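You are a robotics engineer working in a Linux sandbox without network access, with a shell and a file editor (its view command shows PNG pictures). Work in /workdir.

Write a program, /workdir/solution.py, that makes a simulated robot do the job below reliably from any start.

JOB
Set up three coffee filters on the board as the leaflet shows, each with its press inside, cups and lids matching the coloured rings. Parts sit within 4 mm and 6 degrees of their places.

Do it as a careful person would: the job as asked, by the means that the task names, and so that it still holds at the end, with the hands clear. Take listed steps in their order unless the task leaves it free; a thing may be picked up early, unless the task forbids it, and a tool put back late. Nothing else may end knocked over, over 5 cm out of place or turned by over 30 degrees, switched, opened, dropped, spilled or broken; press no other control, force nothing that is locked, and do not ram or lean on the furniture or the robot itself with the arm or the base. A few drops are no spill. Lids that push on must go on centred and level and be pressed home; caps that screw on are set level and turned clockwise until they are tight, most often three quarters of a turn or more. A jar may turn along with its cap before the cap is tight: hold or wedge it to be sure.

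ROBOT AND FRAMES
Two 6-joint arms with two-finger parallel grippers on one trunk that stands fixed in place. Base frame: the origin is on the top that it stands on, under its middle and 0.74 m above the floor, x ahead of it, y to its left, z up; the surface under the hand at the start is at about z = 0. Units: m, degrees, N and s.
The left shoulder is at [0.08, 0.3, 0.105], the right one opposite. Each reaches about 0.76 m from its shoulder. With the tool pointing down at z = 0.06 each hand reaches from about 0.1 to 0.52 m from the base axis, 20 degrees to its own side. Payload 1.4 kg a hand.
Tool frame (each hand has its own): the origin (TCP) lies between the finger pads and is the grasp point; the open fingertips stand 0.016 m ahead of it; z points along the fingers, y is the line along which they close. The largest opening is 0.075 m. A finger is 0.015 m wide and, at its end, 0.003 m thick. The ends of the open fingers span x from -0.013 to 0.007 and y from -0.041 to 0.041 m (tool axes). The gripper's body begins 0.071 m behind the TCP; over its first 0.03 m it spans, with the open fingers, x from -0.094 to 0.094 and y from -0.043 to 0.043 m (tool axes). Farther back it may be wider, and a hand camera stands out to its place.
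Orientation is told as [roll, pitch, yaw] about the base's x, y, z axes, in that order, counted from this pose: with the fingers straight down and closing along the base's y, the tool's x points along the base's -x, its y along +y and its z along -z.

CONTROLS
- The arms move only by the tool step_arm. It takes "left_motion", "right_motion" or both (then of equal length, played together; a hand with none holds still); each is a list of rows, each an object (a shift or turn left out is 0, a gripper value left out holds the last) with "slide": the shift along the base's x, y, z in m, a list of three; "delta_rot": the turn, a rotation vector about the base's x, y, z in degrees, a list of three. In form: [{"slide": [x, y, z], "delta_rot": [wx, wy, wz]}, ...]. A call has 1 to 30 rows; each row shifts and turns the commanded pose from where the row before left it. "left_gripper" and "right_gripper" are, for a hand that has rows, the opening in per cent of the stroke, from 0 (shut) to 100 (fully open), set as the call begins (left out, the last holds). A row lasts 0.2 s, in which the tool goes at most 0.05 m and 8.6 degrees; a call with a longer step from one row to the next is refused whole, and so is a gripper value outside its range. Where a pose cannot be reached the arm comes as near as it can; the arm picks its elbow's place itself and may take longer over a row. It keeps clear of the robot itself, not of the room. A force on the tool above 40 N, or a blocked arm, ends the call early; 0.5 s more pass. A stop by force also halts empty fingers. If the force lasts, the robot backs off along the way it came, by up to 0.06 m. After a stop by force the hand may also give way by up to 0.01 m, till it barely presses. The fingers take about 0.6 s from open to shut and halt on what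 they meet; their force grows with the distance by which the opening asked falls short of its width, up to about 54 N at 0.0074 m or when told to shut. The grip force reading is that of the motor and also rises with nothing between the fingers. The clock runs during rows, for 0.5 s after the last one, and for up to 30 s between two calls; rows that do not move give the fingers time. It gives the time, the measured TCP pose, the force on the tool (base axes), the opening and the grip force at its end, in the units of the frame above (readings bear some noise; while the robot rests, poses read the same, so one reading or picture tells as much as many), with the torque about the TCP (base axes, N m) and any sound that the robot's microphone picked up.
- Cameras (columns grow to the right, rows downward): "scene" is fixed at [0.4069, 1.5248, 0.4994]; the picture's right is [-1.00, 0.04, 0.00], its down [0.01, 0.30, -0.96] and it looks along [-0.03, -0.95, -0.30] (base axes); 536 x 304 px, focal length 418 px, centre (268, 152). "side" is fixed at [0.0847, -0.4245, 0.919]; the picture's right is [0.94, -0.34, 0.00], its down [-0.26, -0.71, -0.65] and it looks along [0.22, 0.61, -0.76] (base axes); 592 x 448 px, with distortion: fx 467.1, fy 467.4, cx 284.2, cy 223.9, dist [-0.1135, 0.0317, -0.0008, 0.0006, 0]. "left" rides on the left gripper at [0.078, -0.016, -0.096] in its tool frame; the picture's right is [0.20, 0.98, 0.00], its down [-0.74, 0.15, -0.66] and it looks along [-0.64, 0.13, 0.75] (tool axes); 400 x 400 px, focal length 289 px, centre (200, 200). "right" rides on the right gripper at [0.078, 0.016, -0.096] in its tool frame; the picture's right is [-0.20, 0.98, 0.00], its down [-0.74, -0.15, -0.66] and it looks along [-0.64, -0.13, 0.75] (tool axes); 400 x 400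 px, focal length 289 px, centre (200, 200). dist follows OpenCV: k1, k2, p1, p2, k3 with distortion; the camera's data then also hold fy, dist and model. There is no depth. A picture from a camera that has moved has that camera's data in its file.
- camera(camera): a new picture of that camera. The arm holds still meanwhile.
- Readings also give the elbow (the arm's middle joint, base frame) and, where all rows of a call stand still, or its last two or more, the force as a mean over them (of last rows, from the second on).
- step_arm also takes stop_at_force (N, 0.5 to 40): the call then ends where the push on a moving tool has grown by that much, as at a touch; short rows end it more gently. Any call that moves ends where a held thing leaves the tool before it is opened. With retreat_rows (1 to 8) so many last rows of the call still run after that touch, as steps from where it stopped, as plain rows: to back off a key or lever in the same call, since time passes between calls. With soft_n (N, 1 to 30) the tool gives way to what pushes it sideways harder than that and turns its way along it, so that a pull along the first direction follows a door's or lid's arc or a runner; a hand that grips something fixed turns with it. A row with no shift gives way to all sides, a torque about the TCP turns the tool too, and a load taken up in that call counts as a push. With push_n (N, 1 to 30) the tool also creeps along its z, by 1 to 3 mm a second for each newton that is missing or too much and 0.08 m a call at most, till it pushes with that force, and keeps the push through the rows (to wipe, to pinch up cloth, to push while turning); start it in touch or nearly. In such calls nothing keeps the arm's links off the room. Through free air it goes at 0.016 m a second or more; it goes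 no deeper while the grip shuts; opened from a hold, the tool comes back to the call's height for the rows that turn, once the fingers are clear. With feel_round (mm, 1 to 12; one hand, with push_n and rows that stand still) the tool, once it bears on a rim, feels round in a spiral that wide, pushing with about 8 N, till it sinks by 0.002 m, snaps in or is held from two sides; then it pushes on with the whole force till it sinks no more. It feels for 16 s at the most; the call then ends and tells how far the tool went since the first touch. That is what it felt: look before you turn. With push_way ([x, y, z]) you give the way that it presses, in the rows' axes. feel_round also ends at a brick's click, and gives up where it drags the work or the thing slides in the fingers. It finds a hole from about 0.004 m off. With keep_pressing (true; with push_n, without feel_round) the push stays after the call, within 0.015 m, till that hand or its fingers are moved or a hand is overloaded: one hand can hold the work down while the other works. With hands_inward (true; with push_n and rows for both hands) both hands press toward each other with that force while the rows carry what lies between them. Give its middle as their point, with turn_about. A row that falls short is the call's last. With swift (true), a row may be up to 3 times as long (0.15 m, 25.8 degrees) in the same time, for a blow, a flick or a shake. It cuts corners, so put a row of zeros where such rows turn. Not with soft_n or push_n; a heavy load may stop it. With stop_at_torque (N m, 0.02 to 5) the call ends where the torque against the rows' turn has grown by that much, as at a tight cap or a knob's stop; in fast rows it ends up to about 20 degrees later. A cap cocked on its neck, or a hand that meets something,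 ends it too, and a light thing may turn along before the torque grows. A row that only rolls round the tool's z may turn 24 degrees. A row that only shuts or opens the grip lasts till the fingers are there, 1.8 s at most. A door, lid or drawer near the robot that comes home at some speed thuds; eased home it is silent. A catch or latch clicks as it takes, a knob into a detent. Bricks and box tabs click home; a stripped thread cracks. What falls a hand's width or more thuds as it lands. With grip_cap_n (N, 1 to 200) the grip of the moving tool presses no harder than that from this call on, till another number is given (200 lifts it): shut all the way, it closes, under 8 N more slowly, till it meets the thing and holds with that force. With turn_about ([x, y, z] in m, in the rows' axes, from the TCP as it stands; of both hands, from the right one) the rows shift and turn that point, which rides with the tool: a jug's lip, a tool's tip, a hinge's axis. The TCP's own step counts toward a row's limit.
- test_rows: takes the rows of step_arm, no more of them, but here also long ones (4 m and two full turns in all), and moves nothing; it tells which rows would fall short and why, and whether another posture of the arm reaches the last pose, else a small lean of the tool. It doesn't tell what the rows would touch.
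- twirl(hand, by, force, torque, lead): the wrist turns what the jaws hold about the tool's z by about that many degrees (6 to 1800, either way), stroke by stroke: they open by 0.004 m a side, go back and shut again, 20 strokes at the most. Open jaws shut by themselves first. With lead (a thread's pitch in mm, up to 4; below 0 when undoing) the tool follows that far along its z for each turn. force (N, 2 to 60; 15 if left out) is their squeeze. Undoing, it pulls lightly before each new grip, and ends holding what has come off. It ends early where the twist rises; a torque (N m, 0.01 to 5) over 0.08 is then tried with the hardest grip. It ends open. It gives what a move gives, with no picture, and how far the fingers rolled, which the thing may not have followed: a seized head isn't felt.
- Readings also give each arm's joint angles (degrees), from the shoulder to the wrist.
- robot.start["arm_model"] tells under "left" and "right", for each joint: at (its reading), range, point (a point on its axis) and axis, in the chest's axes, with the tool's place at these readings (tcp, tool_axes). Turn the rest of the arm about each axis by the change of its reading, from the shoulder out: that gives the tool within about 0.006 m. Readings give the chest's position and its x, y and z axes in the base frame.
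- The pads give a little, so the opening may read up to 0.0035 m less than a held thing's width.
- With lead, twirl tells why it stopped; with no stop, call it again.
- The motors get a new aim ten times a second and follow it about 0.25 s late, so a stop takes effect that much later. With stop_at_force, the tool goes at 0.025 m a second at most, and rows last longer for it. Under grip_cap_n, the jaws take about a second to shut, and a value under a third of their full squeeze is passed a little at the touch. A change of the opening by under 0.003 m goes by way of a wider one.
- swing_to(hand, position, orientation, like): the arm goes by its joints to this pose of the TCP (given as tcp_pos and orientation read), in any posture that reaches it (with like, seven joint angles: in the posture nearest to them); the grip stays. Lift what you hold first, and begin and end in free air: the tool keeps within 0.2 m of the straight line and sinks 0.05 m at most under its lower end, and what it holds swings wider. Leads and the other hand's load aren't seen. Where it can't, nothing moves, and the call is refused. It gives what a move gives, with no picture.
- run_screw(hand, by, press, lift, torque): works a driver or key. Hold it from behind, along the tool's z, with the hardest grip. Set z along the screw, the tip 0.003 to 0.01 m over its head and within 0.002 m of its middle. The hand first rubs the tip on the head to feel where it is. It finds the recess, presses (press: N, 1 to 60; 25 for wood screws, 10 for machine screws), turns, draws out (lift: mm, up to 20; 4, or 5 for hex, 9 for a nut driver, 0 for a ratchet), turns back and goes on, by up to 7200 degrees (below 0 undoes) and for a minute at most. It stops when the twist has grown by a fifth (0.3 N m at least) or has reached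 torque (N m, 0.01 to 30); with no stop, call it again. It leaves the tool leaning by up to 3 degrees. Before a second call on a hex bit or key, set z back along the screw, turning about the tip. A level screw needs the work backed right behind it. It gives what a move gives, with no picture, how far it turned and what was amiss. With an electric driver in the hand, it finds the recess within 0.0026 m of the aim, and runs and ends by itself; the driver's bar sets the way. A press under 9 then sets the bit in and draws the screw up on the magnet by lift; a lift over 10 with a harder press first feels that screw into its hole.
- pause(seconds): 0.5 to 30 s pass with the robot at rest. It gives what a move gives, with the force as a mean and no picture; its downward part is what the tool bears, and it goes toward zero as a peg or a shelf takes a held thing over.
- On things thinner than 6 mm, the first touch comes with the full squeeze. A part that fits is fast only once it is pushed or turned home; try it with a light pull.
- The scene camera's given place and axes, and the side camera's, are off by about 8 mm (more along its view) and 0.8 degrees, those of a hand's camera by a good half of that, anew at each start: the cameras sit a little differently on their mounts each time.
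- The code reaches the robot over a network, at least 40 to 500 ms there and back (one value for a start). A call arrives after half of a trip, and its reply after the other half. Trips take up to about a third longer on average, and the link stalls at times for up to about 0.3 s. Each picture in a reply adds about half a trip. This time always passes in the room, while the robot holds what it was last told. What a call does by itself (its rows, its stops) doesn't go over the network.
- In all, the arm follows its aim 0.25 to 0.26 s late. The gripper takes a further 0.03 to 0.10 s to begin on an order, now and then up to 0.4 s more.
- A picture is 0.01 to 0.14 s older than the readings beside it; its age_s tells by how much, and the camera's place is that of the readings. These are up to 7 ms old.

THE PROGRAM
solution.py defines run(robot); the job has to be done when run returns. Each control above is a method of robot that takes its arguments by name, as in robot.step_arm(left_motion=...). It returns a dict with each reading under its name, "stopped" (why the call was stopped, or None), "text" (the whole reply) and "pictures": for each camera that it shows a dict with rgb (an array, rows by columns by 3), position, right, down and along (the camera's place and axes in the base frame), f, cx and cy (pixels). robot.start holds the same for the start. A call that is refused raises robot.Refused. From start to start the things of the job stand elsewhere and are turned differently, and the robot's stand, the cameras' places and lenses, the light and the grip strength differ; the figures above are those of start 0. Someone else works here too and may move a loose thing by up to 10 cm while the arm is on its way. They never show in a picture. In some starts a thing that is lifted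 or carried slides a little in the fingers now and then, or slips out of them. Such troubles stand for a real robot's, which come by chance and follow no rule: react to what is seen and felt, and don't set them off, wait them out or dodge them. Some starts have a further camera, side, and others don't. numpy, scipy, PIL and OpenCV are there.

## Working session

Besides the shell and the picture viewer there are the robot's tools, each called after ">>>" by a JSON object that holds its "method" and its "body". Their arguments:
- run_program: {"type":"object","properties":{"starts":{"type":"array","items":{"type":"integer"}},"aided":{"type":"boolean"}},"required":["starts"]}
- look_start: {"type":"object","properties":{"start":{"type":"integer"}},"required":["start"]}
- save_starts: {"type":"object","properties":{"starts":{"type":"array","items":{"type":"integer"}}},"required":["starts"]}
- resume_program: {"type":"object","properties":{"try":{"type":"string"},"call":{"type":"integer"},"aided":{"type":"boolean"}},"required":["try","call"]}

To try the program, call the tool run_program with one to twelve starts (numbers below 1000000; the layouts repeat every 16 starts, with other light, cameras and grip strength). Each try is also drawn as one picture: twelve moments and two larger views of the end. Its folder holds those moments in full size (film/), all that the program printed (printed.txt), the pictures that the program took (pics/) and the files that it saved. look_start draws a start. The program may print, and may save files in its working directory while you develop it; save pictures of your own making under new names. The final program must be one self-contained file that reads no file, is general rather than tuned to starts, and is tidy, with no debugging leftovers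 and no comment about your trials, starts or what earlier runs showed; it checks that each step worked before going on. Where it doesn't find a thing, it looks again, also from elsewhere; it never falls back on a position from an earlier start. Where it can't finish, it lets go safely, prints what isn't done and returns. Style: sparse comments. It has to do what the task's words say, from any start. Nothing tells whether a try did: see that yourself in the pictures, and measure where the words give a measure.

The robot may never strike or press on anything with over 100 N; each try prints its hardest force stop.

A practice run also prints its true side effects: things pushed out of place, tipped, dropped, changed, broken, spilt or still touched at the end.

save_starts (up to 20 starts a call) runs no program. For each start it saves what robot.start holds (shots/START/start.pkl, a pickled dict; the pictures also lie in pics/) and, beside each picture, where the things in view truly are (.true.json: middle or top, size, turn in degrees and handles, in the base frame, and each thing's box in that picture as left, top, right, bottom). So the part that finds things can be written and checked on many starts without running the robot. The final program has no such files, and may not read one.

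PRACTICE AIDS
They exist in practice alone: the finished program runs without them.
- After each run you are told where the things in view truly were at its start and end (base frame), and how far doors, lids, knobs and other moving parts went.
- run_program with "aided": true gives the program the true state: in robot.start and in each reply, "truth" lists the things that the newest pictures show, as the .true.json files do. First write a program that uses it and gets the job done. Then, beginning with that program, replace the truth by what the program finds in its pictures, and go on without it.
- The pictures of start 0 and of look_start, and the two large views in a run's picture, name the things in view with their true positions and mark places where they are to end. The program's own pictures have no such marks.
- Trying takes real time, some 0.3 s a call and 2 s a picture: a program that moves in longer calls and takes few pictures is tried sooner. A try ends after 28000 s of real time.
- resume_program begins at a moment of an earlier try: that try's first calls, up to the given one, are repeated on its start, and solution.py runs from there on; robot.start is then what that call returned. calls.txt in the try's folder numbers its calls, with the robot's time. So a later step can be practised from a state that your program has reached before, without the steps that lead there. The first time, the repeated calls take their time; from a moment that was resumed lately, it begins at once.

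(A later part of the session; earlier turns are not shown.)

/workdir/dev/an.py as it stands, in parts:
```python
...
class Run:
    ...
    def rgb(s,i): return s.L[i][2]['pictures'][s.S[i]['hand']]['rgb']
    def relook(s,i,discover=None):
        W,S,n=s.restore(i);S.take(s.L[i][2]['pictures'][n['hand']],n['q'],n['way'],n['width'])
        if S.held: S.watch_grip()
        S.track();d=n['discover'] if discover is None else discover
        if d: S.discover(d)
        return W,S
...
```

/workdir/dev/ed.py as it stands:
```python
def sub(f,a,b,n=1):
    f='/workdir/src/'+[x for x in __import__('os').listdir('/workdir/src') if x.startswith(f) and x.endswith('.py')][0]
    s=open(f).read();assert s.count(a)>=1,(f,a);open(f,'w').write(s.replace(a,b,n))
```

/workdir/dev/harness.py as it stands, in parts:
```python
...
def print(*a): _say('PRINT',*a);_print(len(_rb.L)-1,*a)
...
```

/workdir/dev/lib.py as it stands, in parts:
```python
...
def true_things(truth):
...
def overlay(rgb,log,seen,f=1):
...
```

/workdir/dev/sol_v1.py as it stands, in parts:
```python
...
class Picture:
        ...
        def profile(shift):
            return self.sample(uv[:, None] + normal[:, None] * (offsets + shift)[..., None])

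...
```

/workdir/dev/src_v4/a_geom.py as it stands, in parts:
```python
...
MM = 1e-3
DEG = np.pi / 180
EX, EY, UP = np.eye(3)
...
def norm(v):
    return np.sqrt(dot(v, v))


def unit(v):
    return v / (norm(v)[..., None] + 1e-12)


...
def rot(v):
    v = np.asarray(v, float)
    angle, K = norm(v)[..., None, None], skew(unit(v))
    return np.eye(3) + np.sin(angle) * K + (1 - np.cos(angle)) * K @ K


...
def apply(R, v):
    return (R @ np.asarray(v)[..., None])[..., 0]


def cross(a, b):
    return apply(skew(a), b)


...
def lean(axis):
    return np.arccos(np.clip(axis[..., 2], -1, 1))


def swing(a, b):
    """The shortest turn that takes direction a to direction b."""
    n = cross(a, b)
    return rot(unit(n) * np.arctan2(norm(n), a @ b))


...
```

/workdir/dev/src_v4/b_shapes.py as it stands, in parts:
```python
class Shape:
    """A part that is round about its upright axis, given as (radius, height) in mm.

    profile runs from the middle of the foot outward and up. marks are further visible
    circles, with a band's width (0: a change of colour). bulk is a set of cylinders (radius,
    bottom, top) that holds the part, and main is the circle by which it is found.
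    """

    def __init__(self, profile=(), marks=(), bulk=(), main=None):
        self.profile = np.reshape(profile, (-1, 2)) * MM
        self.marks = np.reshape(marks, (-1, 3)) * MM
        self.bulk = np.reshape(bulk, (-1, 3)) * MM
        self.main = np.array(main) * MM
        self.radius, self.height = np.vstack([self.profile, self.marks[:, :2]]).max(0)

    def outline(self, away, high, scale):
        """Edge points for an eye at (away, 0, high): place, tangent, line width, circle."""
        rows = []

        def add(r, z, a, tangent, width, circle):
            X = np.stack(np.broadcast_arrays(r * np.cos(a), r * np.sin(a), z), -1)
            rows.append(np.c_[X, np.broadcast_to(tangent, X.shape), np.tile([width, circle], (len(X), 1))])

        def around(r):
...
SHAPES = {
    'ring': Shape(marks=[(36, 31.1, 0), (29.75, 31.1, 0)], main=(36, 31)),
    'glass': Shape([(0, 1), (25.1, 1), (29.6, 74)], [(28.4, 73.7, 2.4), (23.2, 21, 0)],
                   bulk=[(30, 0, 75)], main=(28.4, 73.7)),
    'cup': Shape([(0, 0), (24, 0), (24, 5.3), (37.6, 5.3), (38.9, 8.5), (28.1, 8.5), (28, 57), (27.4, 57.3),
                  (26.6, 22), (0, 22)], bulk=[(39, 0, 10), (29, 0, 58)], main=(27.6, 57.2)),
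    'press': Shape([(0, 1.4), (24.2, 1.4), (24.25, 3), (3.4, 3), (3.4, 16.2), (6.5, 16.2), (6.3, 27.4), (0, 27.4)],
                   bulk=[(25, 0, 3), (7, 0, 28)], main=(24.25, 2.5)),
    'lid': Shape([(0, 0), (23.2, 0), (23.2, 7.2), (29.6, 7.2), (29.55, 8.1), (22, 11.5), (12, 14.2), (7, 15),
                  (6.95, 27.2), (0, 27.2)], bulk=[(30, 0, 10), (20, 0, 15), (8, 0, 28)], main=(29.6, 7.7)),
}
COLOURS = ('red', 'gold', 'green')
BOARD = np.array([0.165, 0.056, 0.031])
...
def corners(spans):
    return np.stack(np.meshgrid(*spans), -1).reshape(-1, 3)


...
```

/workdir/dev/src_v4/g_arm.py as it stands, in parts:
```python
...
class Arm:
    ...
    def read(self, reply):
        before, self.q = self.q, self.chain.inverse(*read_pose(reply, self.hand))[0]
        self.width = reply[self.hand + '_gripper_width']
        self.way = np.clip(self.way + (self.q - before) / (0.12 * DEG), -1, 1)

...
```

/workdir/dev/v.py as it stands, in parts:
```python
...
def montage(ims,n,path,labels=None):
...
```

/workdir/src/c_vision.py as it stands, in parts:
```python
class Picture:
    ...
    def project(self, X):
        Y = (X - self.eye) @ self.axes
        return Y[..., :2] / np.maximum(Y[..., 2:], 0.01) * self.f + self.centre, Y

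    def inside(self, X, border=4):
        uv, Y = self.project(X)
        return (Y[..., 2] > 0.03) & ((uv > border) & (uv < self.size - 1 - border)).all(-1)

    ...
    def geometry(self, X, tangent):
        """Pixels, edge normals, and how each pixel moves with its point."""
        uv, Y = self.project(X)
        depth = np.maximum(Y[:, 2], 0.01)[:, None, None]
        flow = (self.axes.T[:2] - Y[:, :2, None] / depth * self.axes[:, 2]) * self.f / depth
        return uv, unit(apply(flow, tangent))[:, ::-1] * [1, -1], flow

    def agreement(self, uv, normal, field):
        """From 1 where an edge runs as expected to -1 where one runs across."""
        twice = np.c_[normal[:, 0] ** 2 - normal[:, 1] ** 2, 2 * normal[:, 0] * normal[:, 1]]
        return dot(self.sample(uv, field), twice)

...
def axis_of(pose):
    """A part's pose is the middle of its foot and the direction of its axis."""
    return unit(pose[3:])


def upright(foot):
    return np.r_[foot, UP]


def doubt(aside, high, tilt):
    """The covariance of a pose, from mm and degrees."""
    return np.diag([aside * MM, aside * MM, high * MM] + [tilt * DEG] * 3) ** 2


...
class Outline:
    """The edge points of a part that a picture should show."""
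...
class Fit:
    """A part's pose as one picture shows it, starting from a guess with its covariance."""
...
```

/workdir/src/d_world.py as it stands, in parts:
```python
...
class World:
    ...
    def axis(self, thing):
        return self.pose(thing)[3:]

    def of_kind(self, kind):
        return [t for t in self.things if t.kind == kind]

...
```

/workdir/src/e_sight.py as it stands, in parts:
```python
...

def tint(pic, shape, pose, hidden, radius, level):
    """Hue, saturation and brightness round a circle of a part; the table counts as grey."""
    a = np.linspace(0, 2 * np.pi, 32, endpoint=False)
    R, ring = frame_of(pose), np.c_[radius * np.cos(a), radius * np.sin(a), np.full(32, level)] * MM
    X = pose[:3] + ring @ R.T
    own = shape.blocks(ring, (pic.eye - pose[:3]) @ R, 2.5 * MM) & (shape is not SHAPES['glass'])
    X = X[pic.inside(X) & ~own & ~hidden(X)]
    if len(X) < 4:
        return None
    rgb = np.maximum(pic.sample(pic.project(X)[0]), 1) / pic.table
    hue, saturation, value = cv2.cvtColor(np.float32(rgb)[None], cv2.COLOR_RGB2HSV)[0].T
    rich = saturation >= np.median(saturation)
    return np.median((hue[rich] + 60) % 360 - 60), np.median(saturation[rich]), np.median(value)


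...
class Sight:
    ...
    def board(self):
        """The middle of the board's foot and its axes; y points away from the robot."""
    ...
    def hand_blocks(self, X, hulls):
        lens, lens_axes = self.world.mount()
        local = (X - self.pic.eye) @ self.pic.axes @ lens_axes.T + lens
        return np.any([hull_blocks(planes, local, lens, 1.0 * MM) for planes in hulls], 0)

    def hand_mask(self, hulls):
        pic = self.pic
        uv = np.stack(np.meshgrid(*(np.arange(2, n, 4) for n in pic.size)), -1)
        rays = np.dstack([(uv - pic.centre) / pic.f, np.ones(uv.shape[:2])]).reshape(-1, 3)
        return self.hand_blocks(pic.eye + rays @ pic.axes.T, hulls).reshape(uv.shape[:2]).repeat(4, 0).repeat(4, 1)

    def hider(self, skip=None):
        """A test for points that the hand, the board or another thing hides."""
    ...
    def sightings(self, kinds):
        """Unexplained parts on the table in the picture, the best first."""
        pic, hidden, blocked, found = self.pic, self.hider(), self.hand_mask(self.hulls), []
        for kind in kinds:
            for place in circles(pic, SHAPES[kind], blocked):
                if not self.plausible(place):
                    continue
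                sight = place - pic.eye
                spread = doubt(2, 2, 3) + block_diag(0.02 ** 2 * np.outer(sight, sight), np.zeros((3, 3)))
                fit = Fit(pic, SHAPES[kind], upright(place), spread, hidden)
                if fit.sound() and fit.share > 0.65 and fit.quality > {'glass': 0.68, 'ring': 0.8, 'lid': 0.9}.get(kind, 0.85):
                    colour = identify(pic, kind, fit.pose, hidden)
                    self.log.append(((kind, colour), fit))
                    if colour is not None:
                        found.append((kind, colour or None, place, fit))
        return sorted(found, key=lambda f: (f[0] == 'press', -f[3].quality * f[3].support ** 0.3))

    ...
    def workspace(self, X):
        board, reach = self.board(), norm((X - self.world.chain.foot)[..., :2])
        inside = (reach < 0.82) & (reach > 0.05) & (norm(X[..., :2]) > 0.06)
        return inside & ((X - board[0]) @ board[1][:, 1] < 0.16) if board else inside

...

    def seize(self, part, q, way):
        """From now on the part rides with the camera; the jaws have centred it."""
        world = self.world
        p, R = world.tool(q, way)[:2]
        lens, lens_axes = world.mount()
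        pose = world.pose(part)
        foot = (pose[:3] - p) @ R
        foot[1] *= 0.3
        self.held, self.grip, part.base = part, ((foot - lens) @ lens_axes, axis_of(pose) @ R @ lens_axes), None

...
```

View /workdir/view/a.png

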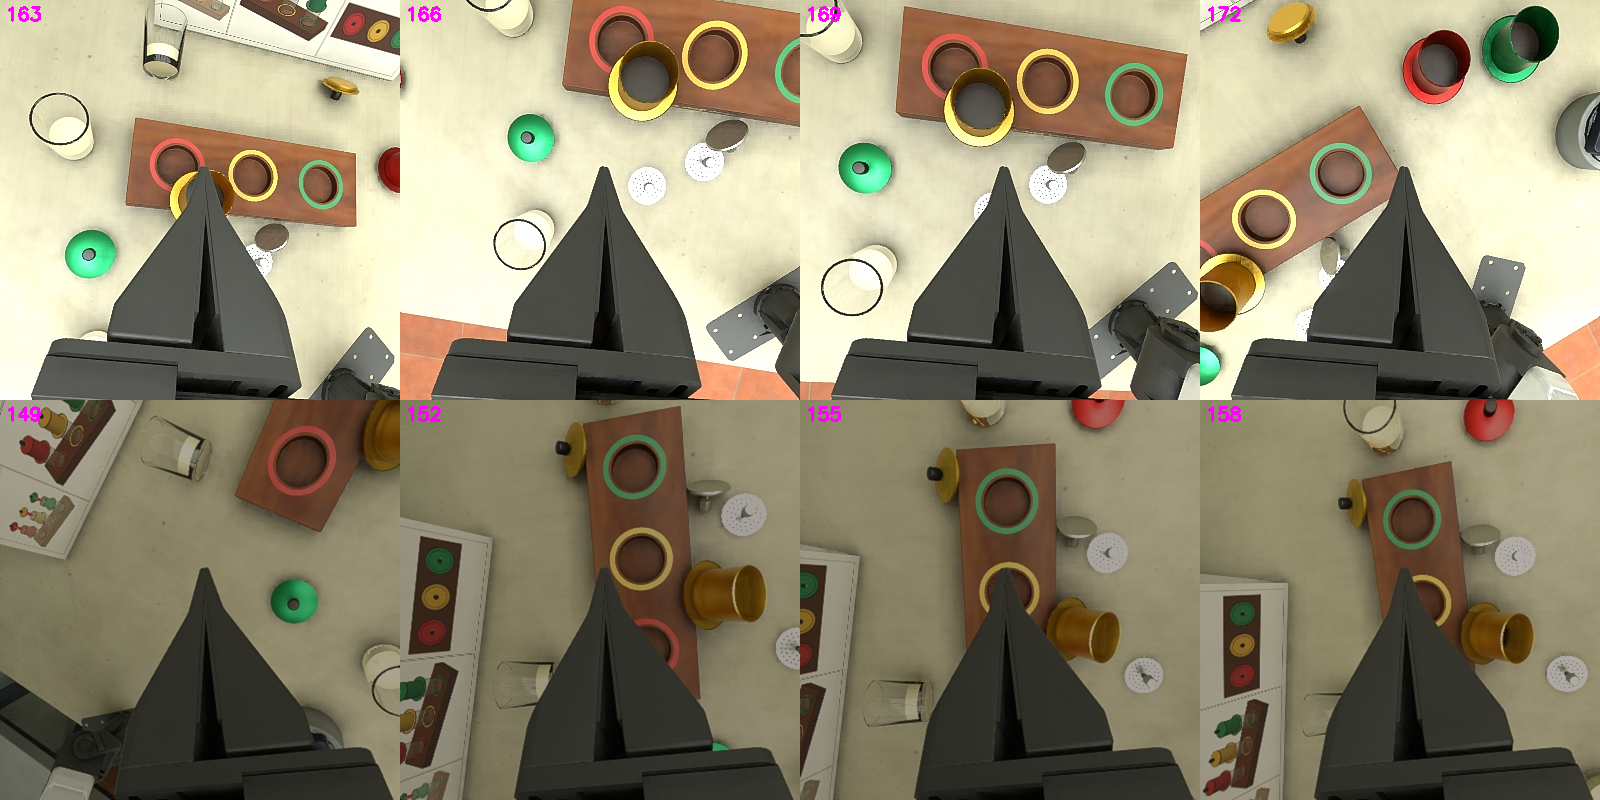

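```bash
cd /workdir && cat > /tmp/e.py <<'E'
exec(open('/workdir/dev/ed.py').read())
sub('b','''    def outline(self, away''','''    def under(self, axis):
        """How far the part reaches below its middle when its axis points that way."""
        r, z = self.profile.T
        return (r * norm(axis[..., None, :2]) + (self.height / 2 - z) * axis[..., 2:]).max(-1)

    def outline(self, away''')
sub('e','''def tint(''','''def tumbles(pic, shape, places, blocked):
    """Poses of any lean in which the picture shows a shape resting near one of the places."""
    field, found = pic.coarse * ~blocked[..., None], []
    far, half = np.mean(norm(places - pic.eye)), shape.height / 2
    points, turns = [], []
    for angle in np.arange(5, 180, 10) * DEG:
        rows = shape.outline(far * np.sin(angle), half + far * np.cos(angle), pic.f / far)
        for spin in np.linspace(0, 2 * np.pi, int(32 * np.sin(angle)) + 1, endpoint=False):
            points.append(rows[np.linspace(0, len(rows) - 1, 48).astype(int), :6] - [0, 0, half, 0, 0, 0])
            turns.append(rot(spin * UP) @ rot(-angle * EY))
    points, shifts = np.array(points), corners([np.arange(-0.027, 0.028, 0.003)] * 2 + [[0.0]])
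    for place in places:
        R = swing(UP, unit(pic.eye - place)) @ np.array(turns)
        ray = place + half * UP - pic.eye
        middle = pic.eye + np.outer(place[2] + shape.under(R[..., 2]) - pic.eye[2], ray / ray[2])
        X, tangent = middle[:, None] + apply(R[:, None], points[..., :3]), apply(R[:, None], points[..., 3:])
        uv, normal, _ = pic.geometry(X.reshape(-1, 3), tangent.reshape(-1, 3))
        moves = pic.project(middle[0] + shifts)[0] - pic.project(middle[0])[0]
        score = pic.agreement(np.float32(uv) + np.float32(moves[:, None]), np.float32(normal), field).reshape(len(moves), -1, 48).mean(2)
        for k in np.argsort(-score.max(0))[:3]:
            foot = middle[k] + shifts[np.argmax(score[:, k])] - half * R[k, :, 2]
            found.append((score[:, k].max(), np.r_[foot, R[k, :, 2]]))
    return [pose for _, pose in sorted(found, key=lambda f: -f[0])[:12]]


def tint(''')
sub('e','''    def seize(''','''    def unexplained(self, blocked, skip):
        """Adds the edges of the known things to a mask."""
        mask = np.uint8(blocked)
        for thing in self.world.things:
            if thing.found and thing is not skip:
                uv = Outline(self.pic, thing.shape, self.world.pose(thing), self.hider(thing)).uv
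                for point in uv.round().astype(int).tolist():
                    cv2.circle(mask, point, 2, 1, -1)
        return mask > 0

    def hunt(self, thing, reach):
        """Looks for a part that may lean or lie on anything round the place where it was lost."""
        world, pic, shape, hides = self.world, self.pic, thing.shape, self.hider(thing)
        places = world.place(thing) * [1, 1, 0] + corners([np.arange(-0.3, 0.31, 0.05)] * 2 + [[0.0]])
        places = places[norm((places - world.place(thing))[:, :2]) < reach]
        middle, axes = self.board()
        tops = [world.place(t) + t.shape.height * UP for t in world.things if t.base]
        places = np.vstack([places, places[(abs((places - middle) @ axes) < BOARD + 0.02).all(1)] + BOARD[2] * UP, *tops])
        places = places[pic.inside(places, 10) & self.workspace(places)]
        if not len(places):
            return
        mask, best = self.unexplained(self.hand_mask(self.hulls), thing), None

        def hidden(X):
            u, v = np.clip(pic.project(X)[0], 0, pic.size - 1).round().astype(int).T
            return hides(X) | mask[v, u]

        for pose in tumbles(pic, shape, places, mask):
            fit = Fit(pic, shape, pose, vague(pose, pic.eye, 0.04, 6), hidden)
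            self.log.append(((thing.kind, None), fit))

    def seize(''')
sub('e',"""                sight = place - pic.eye
                spread = doubt(2, 2, 3) + block_diag(0.02 ** 2 * np.outer(sight, sight), np.zeros((3, 3)))
                fit = Fit(pic, SHAPES[kind], upright(place), spread, hidden)""","""                fit = Fit(pic, SHAPES[kind], upright(place), vague(place, pic.eye, 0.02, 3), hidden)""")
sub('e',"vague(pose, pic.eye","vague(pose[:3], pic.eye")
sub('e','''def tumbles(''','''def vague(place, eye, share, tilt):
    """The covariance of a first guess, whose distance is unsure by a share."""
    return doubt(2, 2, tilt) + block_diag(share ** 2 * np.outer(place - eye, place - eye), np.zeros((3, 3)))


def tumbles(''')
E
python /tmp/e.py; cat > dev/h1.py <<'E'
exec(open('/workdir/dev/an.py').read())
np.set_printoptions(precision=0)
ims=[];lab=[]
for name,I in ((sys.argv[1],None),):
    r=Run(name);I=sorted(r.S)[-8:] if len(sys.argv)<3 else eval(sys.argv[2]);T={}
    for i in I:
        for t in r.L[i][2]['truth']:
            if (t['tilt']>2 or t['foot_top_z'][0]>0.004) and t['name'].split()[-1] in SHAPES and not (t['tilt']<2 and t['foot_top_z'][0] in (0.019,0.088)): T[(t['name'],tuple(t['centre']))]=t['tilt']
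    for (nm,c),tilt in T.items():
        c=np.array(c);k=nm.split()[-1];col=nm.split()[0] if nm.split()[0] in COLOURS else None
        for i in I:
            W,S=r.relook(i,[])
            th=min([t for t in W.of_kind(k) if t.colour==col and not t.base],key=lambda t:norm(W.place(t)-c)+(t in S.seen))
            for t in W.things:
                if t.misses and t not in S.seen and t.kind!='ring' and t.hits==9: t.found=False
            vis=S.pic.inside(c,20) and not S.hand_blocks(c[None],S.hulls)[0]
            if not S.pic.inside(c,-60): continue
            S.log=[];t0=time.time();S.hunt(th,0.2);dt=time.time()-t0
            F=[(f,f.pose[:3]+axis_of(f.pose)*th.shape.height/2) for _,f in S.log if hasattr(f,'dbg')]
            good=[f for f,m in F if norm(m-c)<0.015 and abs(lean(axis_of(f.pose))/DEG-tilt)<15];bad=[f for f,m in F if f not in good]
            def b(G):
                G=[f for f in G if f.share>0.55]
                if not G: return '-'
                f=max(G,key=lambda f:f.quality*min(f.share,0.8));return 'q%.2f s%.2f n%.0f l%.0f d%.0f'%(f.quality,f.share,f.support,lean(axis_of(f.pose))/DEG,1000*norm(f.pose[:3]+axis_of(f.pose)*th.shape.height/2-c))
            print(k,tilt,i,'vis' if vis else '   ','%.1fs'%dt,'true',b(good),'| false',b(bad),flush=True)
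E
export OMP_NUM_THREADS=1; (timeout 500 python dev/h1.py 020_start2 > /tmp/h0.txt 2>&1 &); timeout 500 python dev/h1.py 020_start5 > /tmp/h1.txt 2>&1; sleep 30; cat /tmp/h0.txt /tmp/h1.txt
```

```text
glass 85 163 vis 12.4s true q0.69 s0.97 n58 l89 d12 | false q0.56 s1.00 n37 l146 d32
glass 85 175     11.0s true - | false q0.78 s0.78 n64 l42 d245
glass 85 184 vis 11.4s true - | false q0.70 s0.76 n52 l51 d247
cup 0 163     19.6s true - | false q0.42 s0.86 n38 l112 d60
cup 0 166 vis 18.1s true q0.95 s0.95 n80 l1 d12 | false q0.85 s0.85 n62 l153 d23
cup 0 169 vis 17.5s true q0.97 s0.93 n83 l1 d12 | false q0.89 s0.84 n65 l155 d30
cup 0 172     9.8s true q0.94 s0.68 n50 l1 d12 | false q0.69 s0.66 n37 l118 d13
cup 0 175 vis 14.5s true q0.98 s0.90 n71 l1 d14 | false q0.76 s0.91 n57 l143 d18
cup 0 181 vis 13.6s true q0.95 s0.83 n70 l0 d12 | false q0.75 s0.80 n48 l141 d32
cup 0 184 vis 13.5s true q1.00 s0.87 n68 l1 d15 | false q0.81 s0.78 n51 l108 d31
lid 140 163 vis 9.4s true - | false q0.70 s0.75 n19 l130 d265
lid 140 169     7.8s true - | false q0.83 s0.67 n38 l170 d249
lid 140 172 vis 11.7s true - | false -
lid 140 175     4.6s true - | false q0.92 s0.74 n24 l135 d265
lid 140 184     6.3s true - | false q0.81 s0.69 n19 l122 d255
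press 125 163 vis 14.1s true - | false -
press 125 166 vis 9.8s true - | false q0.81 s0.77 n22 l129 d95
press 125 169 vis 13.7s true - | false q0.95 s0.59 n21 l157 d89
press 125 172 vis 12.1s true - | false q1.00 s0.89 n34 l161 d114
press 125 175 vis 11.3s true q0.93 s0.93 n24 l119 d15 | false q0.94 s0.89 n23 l119 d15
press 125 178     6.3s true - | false q1.00 s0.93 n37 l151 d115
press 125 181 vis 9.4s true - | false q0.82 s0.78 n23 l135 d88
press 125 184 vis 11.4s true q0.95 s0.86 n23 l120 d12 | false q0.99 s0.89 n24 l121 d17
press 125 152 vis 11.3s true - | false q1.00 s1.00 n31 l138 d45
press 125 155 vis 12.8s true - | false q1.00 s1.00 n32 l145 d46
press 125 158 vis 11.9s true - | false q1.00 s1.00 n30 l156 d46
press 125 161 vis 14.8s true - | false q1.00 s1.00 n32 l177 d43
press 125 164     16.6s true - | false q0.59 s0.71 n13 l148 d139
press 125 167     11.6s true - | false q1.00 s1.00 n29 l177 d46
press 125 170 vis 16.4s true - | false q1.00 s1.00 n30 l106 d134
cup 42 149     6.1s true - | false q0.49 s0.70 n30 l25 d114
cup 42 152 vis 15.3s true q0.96 s1.00 n95 l43 d7 | false -
cup 42 155 vis 17.9s true q0.95 s0.76 n67 l43 d7 | false q0.34 s0.77 n24 l163 d165
cup 42 158 vis 12.6s true q0.98 s0.90 n80 l43 d7 | false q0.28 s0.91 n20 l161 d174
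cup 42 161 vis 12.1s true q0.80 s0.67 n45 l42 d9 | false q0.63 s0.82 n59 l100 d171
cup 42 164     8.7s true - | false q0.20 s0.68 n10 l128 d84
cup 42 167 vis 13.9s true q0.97 s1.00 n90 l42 d8 | false q0.68 s0.98 n61 l41 d16
cup 42 170 vis 15.8s true - | false q1.00 s0.68 n53 l42 d15
lid 50 152 vis 9.3s true - | false q0.69 s0.64 n29 l178 d93
lid 50 155 vis 8.5s true q0.90 s0.98 n52 l51 d13 | false q0.82 s0.59 n32 l154 d84
lid 50 158 vis 11.2s true - | false q0.79 s0.78 n30 l124 d189
lid 50 161 vis 11.1s true - | false q1.00 s1.00 n49 l2 d186
lid 50 164     11.8s true - | false q0.65 s0.66 n22 l113 d210
lid 50 170 vis 10.7s true - | false q1.00 s0.93 n37 l1 d185
glass 85 149 vis 7.5s true - | false q0.68 s0.70 n49 l174 d155
glass 85 152 vis 10.2s true - | false q0.94 s0.56 n48 l6 d199
glass 85 155 vis 7.6s true - | false q0.58 s0.93 n51 l116 d30
glass 85 158     7.8s true - | false q0.57 s0.92 n61 l119 d242
glass 85 161     6.1s true - | false q0.41 s0.78 n23 l30 d265
glass 85 167 vis 8.6s true - | false q0.86 s0.74 n48 l27 d196
glass 85 170 vis 8.2s true - | false q0.74 s1.00 n44 l129 d23
```

```bash
cd /workdir && cat > /tmp/e.py <<'E'
exec(open('/workdir/dev/ed.py').read())
s=open('/workdir/src/e_sight.py').read()
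a=s.index('def tumbles');b=s.index('def tint(')
s=s[:a]+'''def tumbles(pic, shape, places, blocked):
    """Poses, leaning or lying, in which the picture shows a shape resting near one of the places."""
    field, found = pic.coarse * ~blocked[..., None], []
    far, half = np.mean(norm(places - pic.eye)), shape.height / 2
    outlines = [shape.outline(far * np.sin(a), half + far * np.cos(a), pic.f / far) for a in np.arange(2, 180, 4) * DEG]
    outlines = np.array([rows[np.linspace(0, len(rows) - 1, 48).astype(int), :6] for rows in outlines])
    axes = np.array([rot(turn * UP) @ rot(tilt * DEG * EY) @ UP for tilt in (0, 12, 24, 36, 48, 60, shape.lying)
                     for turn in np.linspace(0, 2 * np.pi, int(36 * np.sin(tilt * DEG)) + 1, endpoint=False)])
    shifts = corners([np.arange(-0.025, 0.026, 0.0025)] * 2 + [[0.0]])
    for place in places:
        ray = place + half * UP - pic.eye
        feet = pic.eye + np.outer(place[2] + shape.under(axes) - pic.eye[2], ray / ray[2]) - half * axes
        across = unit(cross(axes, -ray))
        R = np.stack([cross(across, axes), across, axes], 1)
        rows = outlines[(np.arccos(axes @ unit(-ray)) / (4 * DEG)).astype(int)]
        uv, normal, _ = pic.geometry((feet[:, None] + rows[..., :3] @ R).reshape(-1, 3), (rows[..., 3:] @ R).reshape(-1, 3))
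        moves = pic.project(feet[0] + shifts)[0] - pic.project(feet[0])[0]
        score = pic.agreement(np.float32(uv) + np.float32(moves[:, None]), np.float32(normal), field)
        score = score.reshape(len(moves), -1, 48).mean(2)
        for k in np.argsort(-score.max(0))[:3]:
            found.append((score[:, k].max(), np.r_[feet[k] + shifts[np.argmax(score[:, k])], axes[k]]))
    return [pose for _, pose in sorted(found, key=lambda f: -f[0])[:16]]


'''+s[b:]
open('/workdir/src/e_sight.py','w').write(s)
sub('b',"and main is the circle by which it is found.","and main is the circle by which it is found. lying is\n    the lean of its axis, in degrees, when it has toppled over.")
sub('b',"main=None):","main=None, lying=None):")
sub('b',"self.main = np.array(main) * MM","self.main, self.lying = np.array(main) * MM, lying")
sub('b',"main=(28.4, 73.7))","main=(28.4, 73.7), lying=86)")
sub('b',"main=(27.6, 57.2))","main=(27.6, 57.2), lying=102)")
sub('b',"main=(24.25, 2.5))","main=(24.25, 2.5), lying=125)")
sub('b',"main=(29.6, 7.7))","main=(29.6, 7.7), lying=140)")
sub('e',"vague(pose[:3], pic.eye, 0.04, 6)","vague(pose[:3], pic.eye, 0.015, 4)")
s=open('/workdir/dev/h1.py').read()
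s=s.replace("""            for t in W.things:
                if t.misses and t not in S.seen and t.kind!='ring' and t.hits==9: t.found=False
""","""            TT=[x for j in I for x in true_things(r.L[j][2]['truth'])]
            rings=[x[2] for x in true_things(r.st['truth']+r.L[I[1]][2]['truth']+r.L[I[2]][2]['truth']) if x[0]=='ring']
            off=np.mean([W.place(t) for t in W.of_kind('ring')],0)-np.mean(rings,0);c=np.array(c0)+off
""").replace("for (nm,c),tilt","for (nm,c0),tilt").replace("c=np.array(c);","c=np.array(c0);")
s=s.replace("            print(k,tilt","""            if vis and good:
                f=max(good,key=lambda f:f.quality*min(f.share,0.8));u,v=S.pic.project(c)[0].round().astype(int);im=np.pad(overlay(r.rgb(i),[((k,None),f)],{},2),((120,120),(120,120),(0,0)));ims.append(im[2*v+30:2*v+210,2*u+30:2*u+210]);lab.append(i)
            if vis: print(k,tilt""")
s+="\npickle.dump((ims,lab),open('/tmp/%s.pkl'%name,'wb'))\n"
open('/workdir/dev/h1.py','w').write(s)
E
python /tmp/e.py; cat > dev/h2.sh <<'E'
cd /workdir;export OMP_NUM_THREADS=1 OPENBLAS_NUM_THREADS=1; timeout 500 python dev/h1.py 020_start2 > /tmp/h0.txt 2>&1 & timeout 500 python dev/h1.py 020_start5 > /tmp/h1.txt 2>&1; wait; cat /tmp/h0.txt /tmp/h1.txt | sed 's/ vis//'
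python -c "
exec(open('/workdir/dev/an.py').read())
A=[pickle.load(open('/tmp/020_start%d.pkl'%k,'rb')) for k in (2,5)];montage(A[0][0]+A[1][0],9,'view/a.png',A[0][1]+A[1][1])"
E
bash dev/h2.sh
```

```text
glass 85 163 7.5s true - | false q0.54 s1.00 n40 l24 d28
glass 85 184 15.0s true - | false q0.73 s0.78 n48 l39 d233
cup 0 166 5.0s true q0.96 s0.93 n78 l1 d5 | false q0.62 s0.69 n42 l12 d15
cup 0 169 6.6s true q0.97 s0.96 n87 l1 d5 | false q0.52 s0.81 n45 l38 d20
cup 0 172 5.3s true q1.00 s0.66 n53 l1 d7 | false -
cup 0 175 8.3s true q0.98 s0.89 n72 l1 d6 | false q0.72 s0.91 n62 l20 d15
cup 0 181 4.6s true q0.97 s0.83 n71 l0 d8 | false q0.68 s0.83 n55 l16 d5
cup 0 184 8.4s true q1.00 s0.88 n69 l1 d8 | false q0.70 s0.90 n56 l25 d11
lid 140 163 6.4s true - | false q0.70 s0.57 n19 l11 d233
lid 140 172 4.7s true - | false q0.74 s0.70 n30 l141 d162
press 125 163 8.0s true q0.96 s0.93 n27 l120 d7 | false q0.73 s0.94 n22 l125 d103
press 125 166 6.4s true q0.93 s0.94 n31 l119 d2 | false q0.97 s0.89 n33 l135 d133
press 125 169 6.5s true q0.92 s0.95 n32 l119 d1 | false q0.96 s0.74 n27 l140 d104
press 125 172 5.4s true - | false q1.00 s1.00 n35 l130 d104
press 125 175 4.4s true q0.94 s0.89 n24 l119 d4 | false q0.69 s0.71 n17 l124 d186
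press 125 181 5.3s true - | false q0.88 s0.94 n29 l129 d100
press 125 184 6.1s true q0.99 s0.89 n24 l120 d1 | false q0.90 s0.86 n22 l124 d16
press 125 152 8.2s true - | false q1.00 s0.72 n23 l134 d47
press 125 155 7.6s true q0.79 s0.95 n30 l126 d3 | false q0.86 s0.95 n31 l143 d99
press 125 158 15.8s true - | false q0.92 s0.93 n34 l3 d45
press 125 161 7.6s true q0.93 s0.91 n28 l125 d8 | false q1.00 s0.72 n23 l134 d47
press 125 170 6.7s true - | false q1.00 s0.81 n26 l131 d41
cup 42 152 9.5s true q0.97 s1.00 n96 l42 d2 | false q0.43 s0.58 n23 l1 d98
cup 42 155 7.5s true q0.95 s0.78 n68 l39 d4 | false -
cup 42 158 8.8s true q0.98 s0.90 n80 l43 d2 | false q0.58 s0.85 n39 l33 d19
cup 42 161 7.2s true q0.80 s0.67 n45 l42 d2 | false q0.69 s0.66 n42 l43 d36
cup 42 167 6.5s true q0.97 s1.00 n90 l42 d3 | false q0.63 s1.00 n67 l15 d31
cup 42 170 7.8s true q1.00 s0.68 n53 l43 d8 | false q0.80 s0.56 n39 l22 d9
lid 50 152 2.9s true q0.85 s0.98 n46 l49 d4 | false q0.62 s0.59 n24 l146 d94
lid 50 155 4.5s true q0.91 s1.00 n53 l51 d4 | false q0.73 s0.57 n23 l141 d191
lid 50 158 4.1s true q0.78 s0.91 n38 l48 d4 | false q0.71 s0.74 n28 l130 d190
lid 50 161 4.5s true - | false q1.00 s1.00 n49 l1 d195
lid 50 170 3.4s true - | false q1.00 s0.93 n37 l1 d195
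glass 85 149 4.7s true q0.58 s1.00 n58 l89 d8 | false q0.97 s0.67 n47 l16 d155
glass 85 152 6.5s true - | false q0.85 s0.71 n55 l7 d209
glass 85 155 6.5s true q0.72 s0.88 n61 l88 d8 | false q0.56 s0.92 n52 l60 d8
glass 85 167 4.5s true - | false q0.86 s0.64 n42 l21 d205
glass 85 170 5.4s true q0.41 s1.00 n27 l87 d15 | false q0.53 s1.00 n37 l48 d93
```

View /workdir/view/a.png

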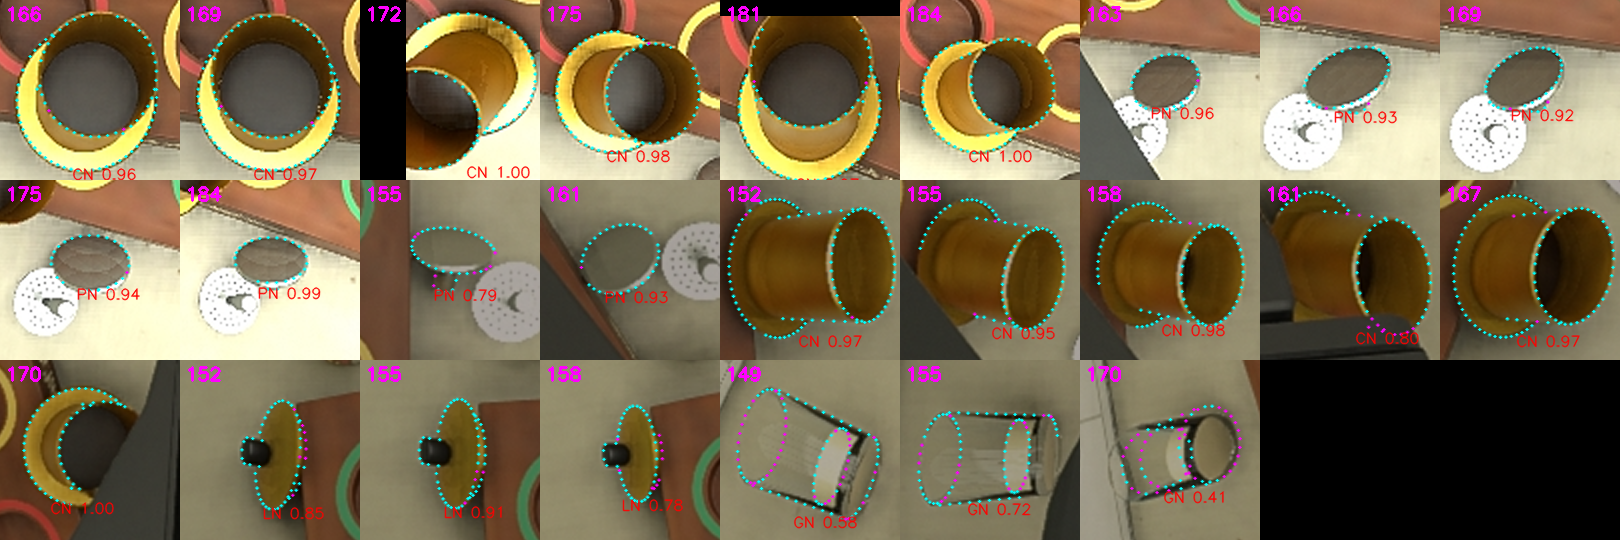

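```bash
cd /workdir && ls && ls dev src && wc -l src/*.py && cat dev/build.sh
```

```text
__pycache__
dev
mont.py
pics
runs
shots
solution.py
src
start0
view
dev:
a1.py
a10.py
a11.py
a12.py
a13.py
a14.py
a15.py
a16.py
a2.py
a3.py
a4.py
a5.py
a6.py
a7.py
a8.py
a9.py
an.py
base.py
build.sh
cal.py
drop.py
e1.py
e2.py
e3.py
ed.py
fit0.py
g1.py
g2.py
g3.py
g4.py
g5.py
guard.npy
h1.py
h2.sh
harness.py
i1.py
i2.py
i3.py
i4.py
lib.py
mock.py
p4.pkl
p4b.pkl
p_self.py
p_self2.py
p_sync.py
p_trim.py
par.sh
plot.py
self.pkl
self2.pkl
sol_v1.py
src_v2
src_v3
src_v4
sum.sh
t1.py
t10.py
t11.py
t12.py
t13.py
t14.py
t15.py
t16.py
t17.py
t2.py
t3.py
t4.py
t5.py
t6.py
t7.py
t8.py
t9.py
v.py

src:
a_geom.py
b_shapes.py
c_vision.py
d_world.py
e_sight.py
f_plan.py
g_arm.py
h_job.py
  145 src/a_geom.py
  129 src/b_shapes.py
  189 src/c_vision.py
  175 src/d_world.py
  301 src/e_sight.py
  311 src/f_plan.py
  105 src/g_arm.py
  375 src/h_job.py
 1730 total
#!/bin/bash
cd /workdir; cat src/*.py dev/harness.py $@ > solution.py; python -m py_compile solution.py && wc -l solution.py
```

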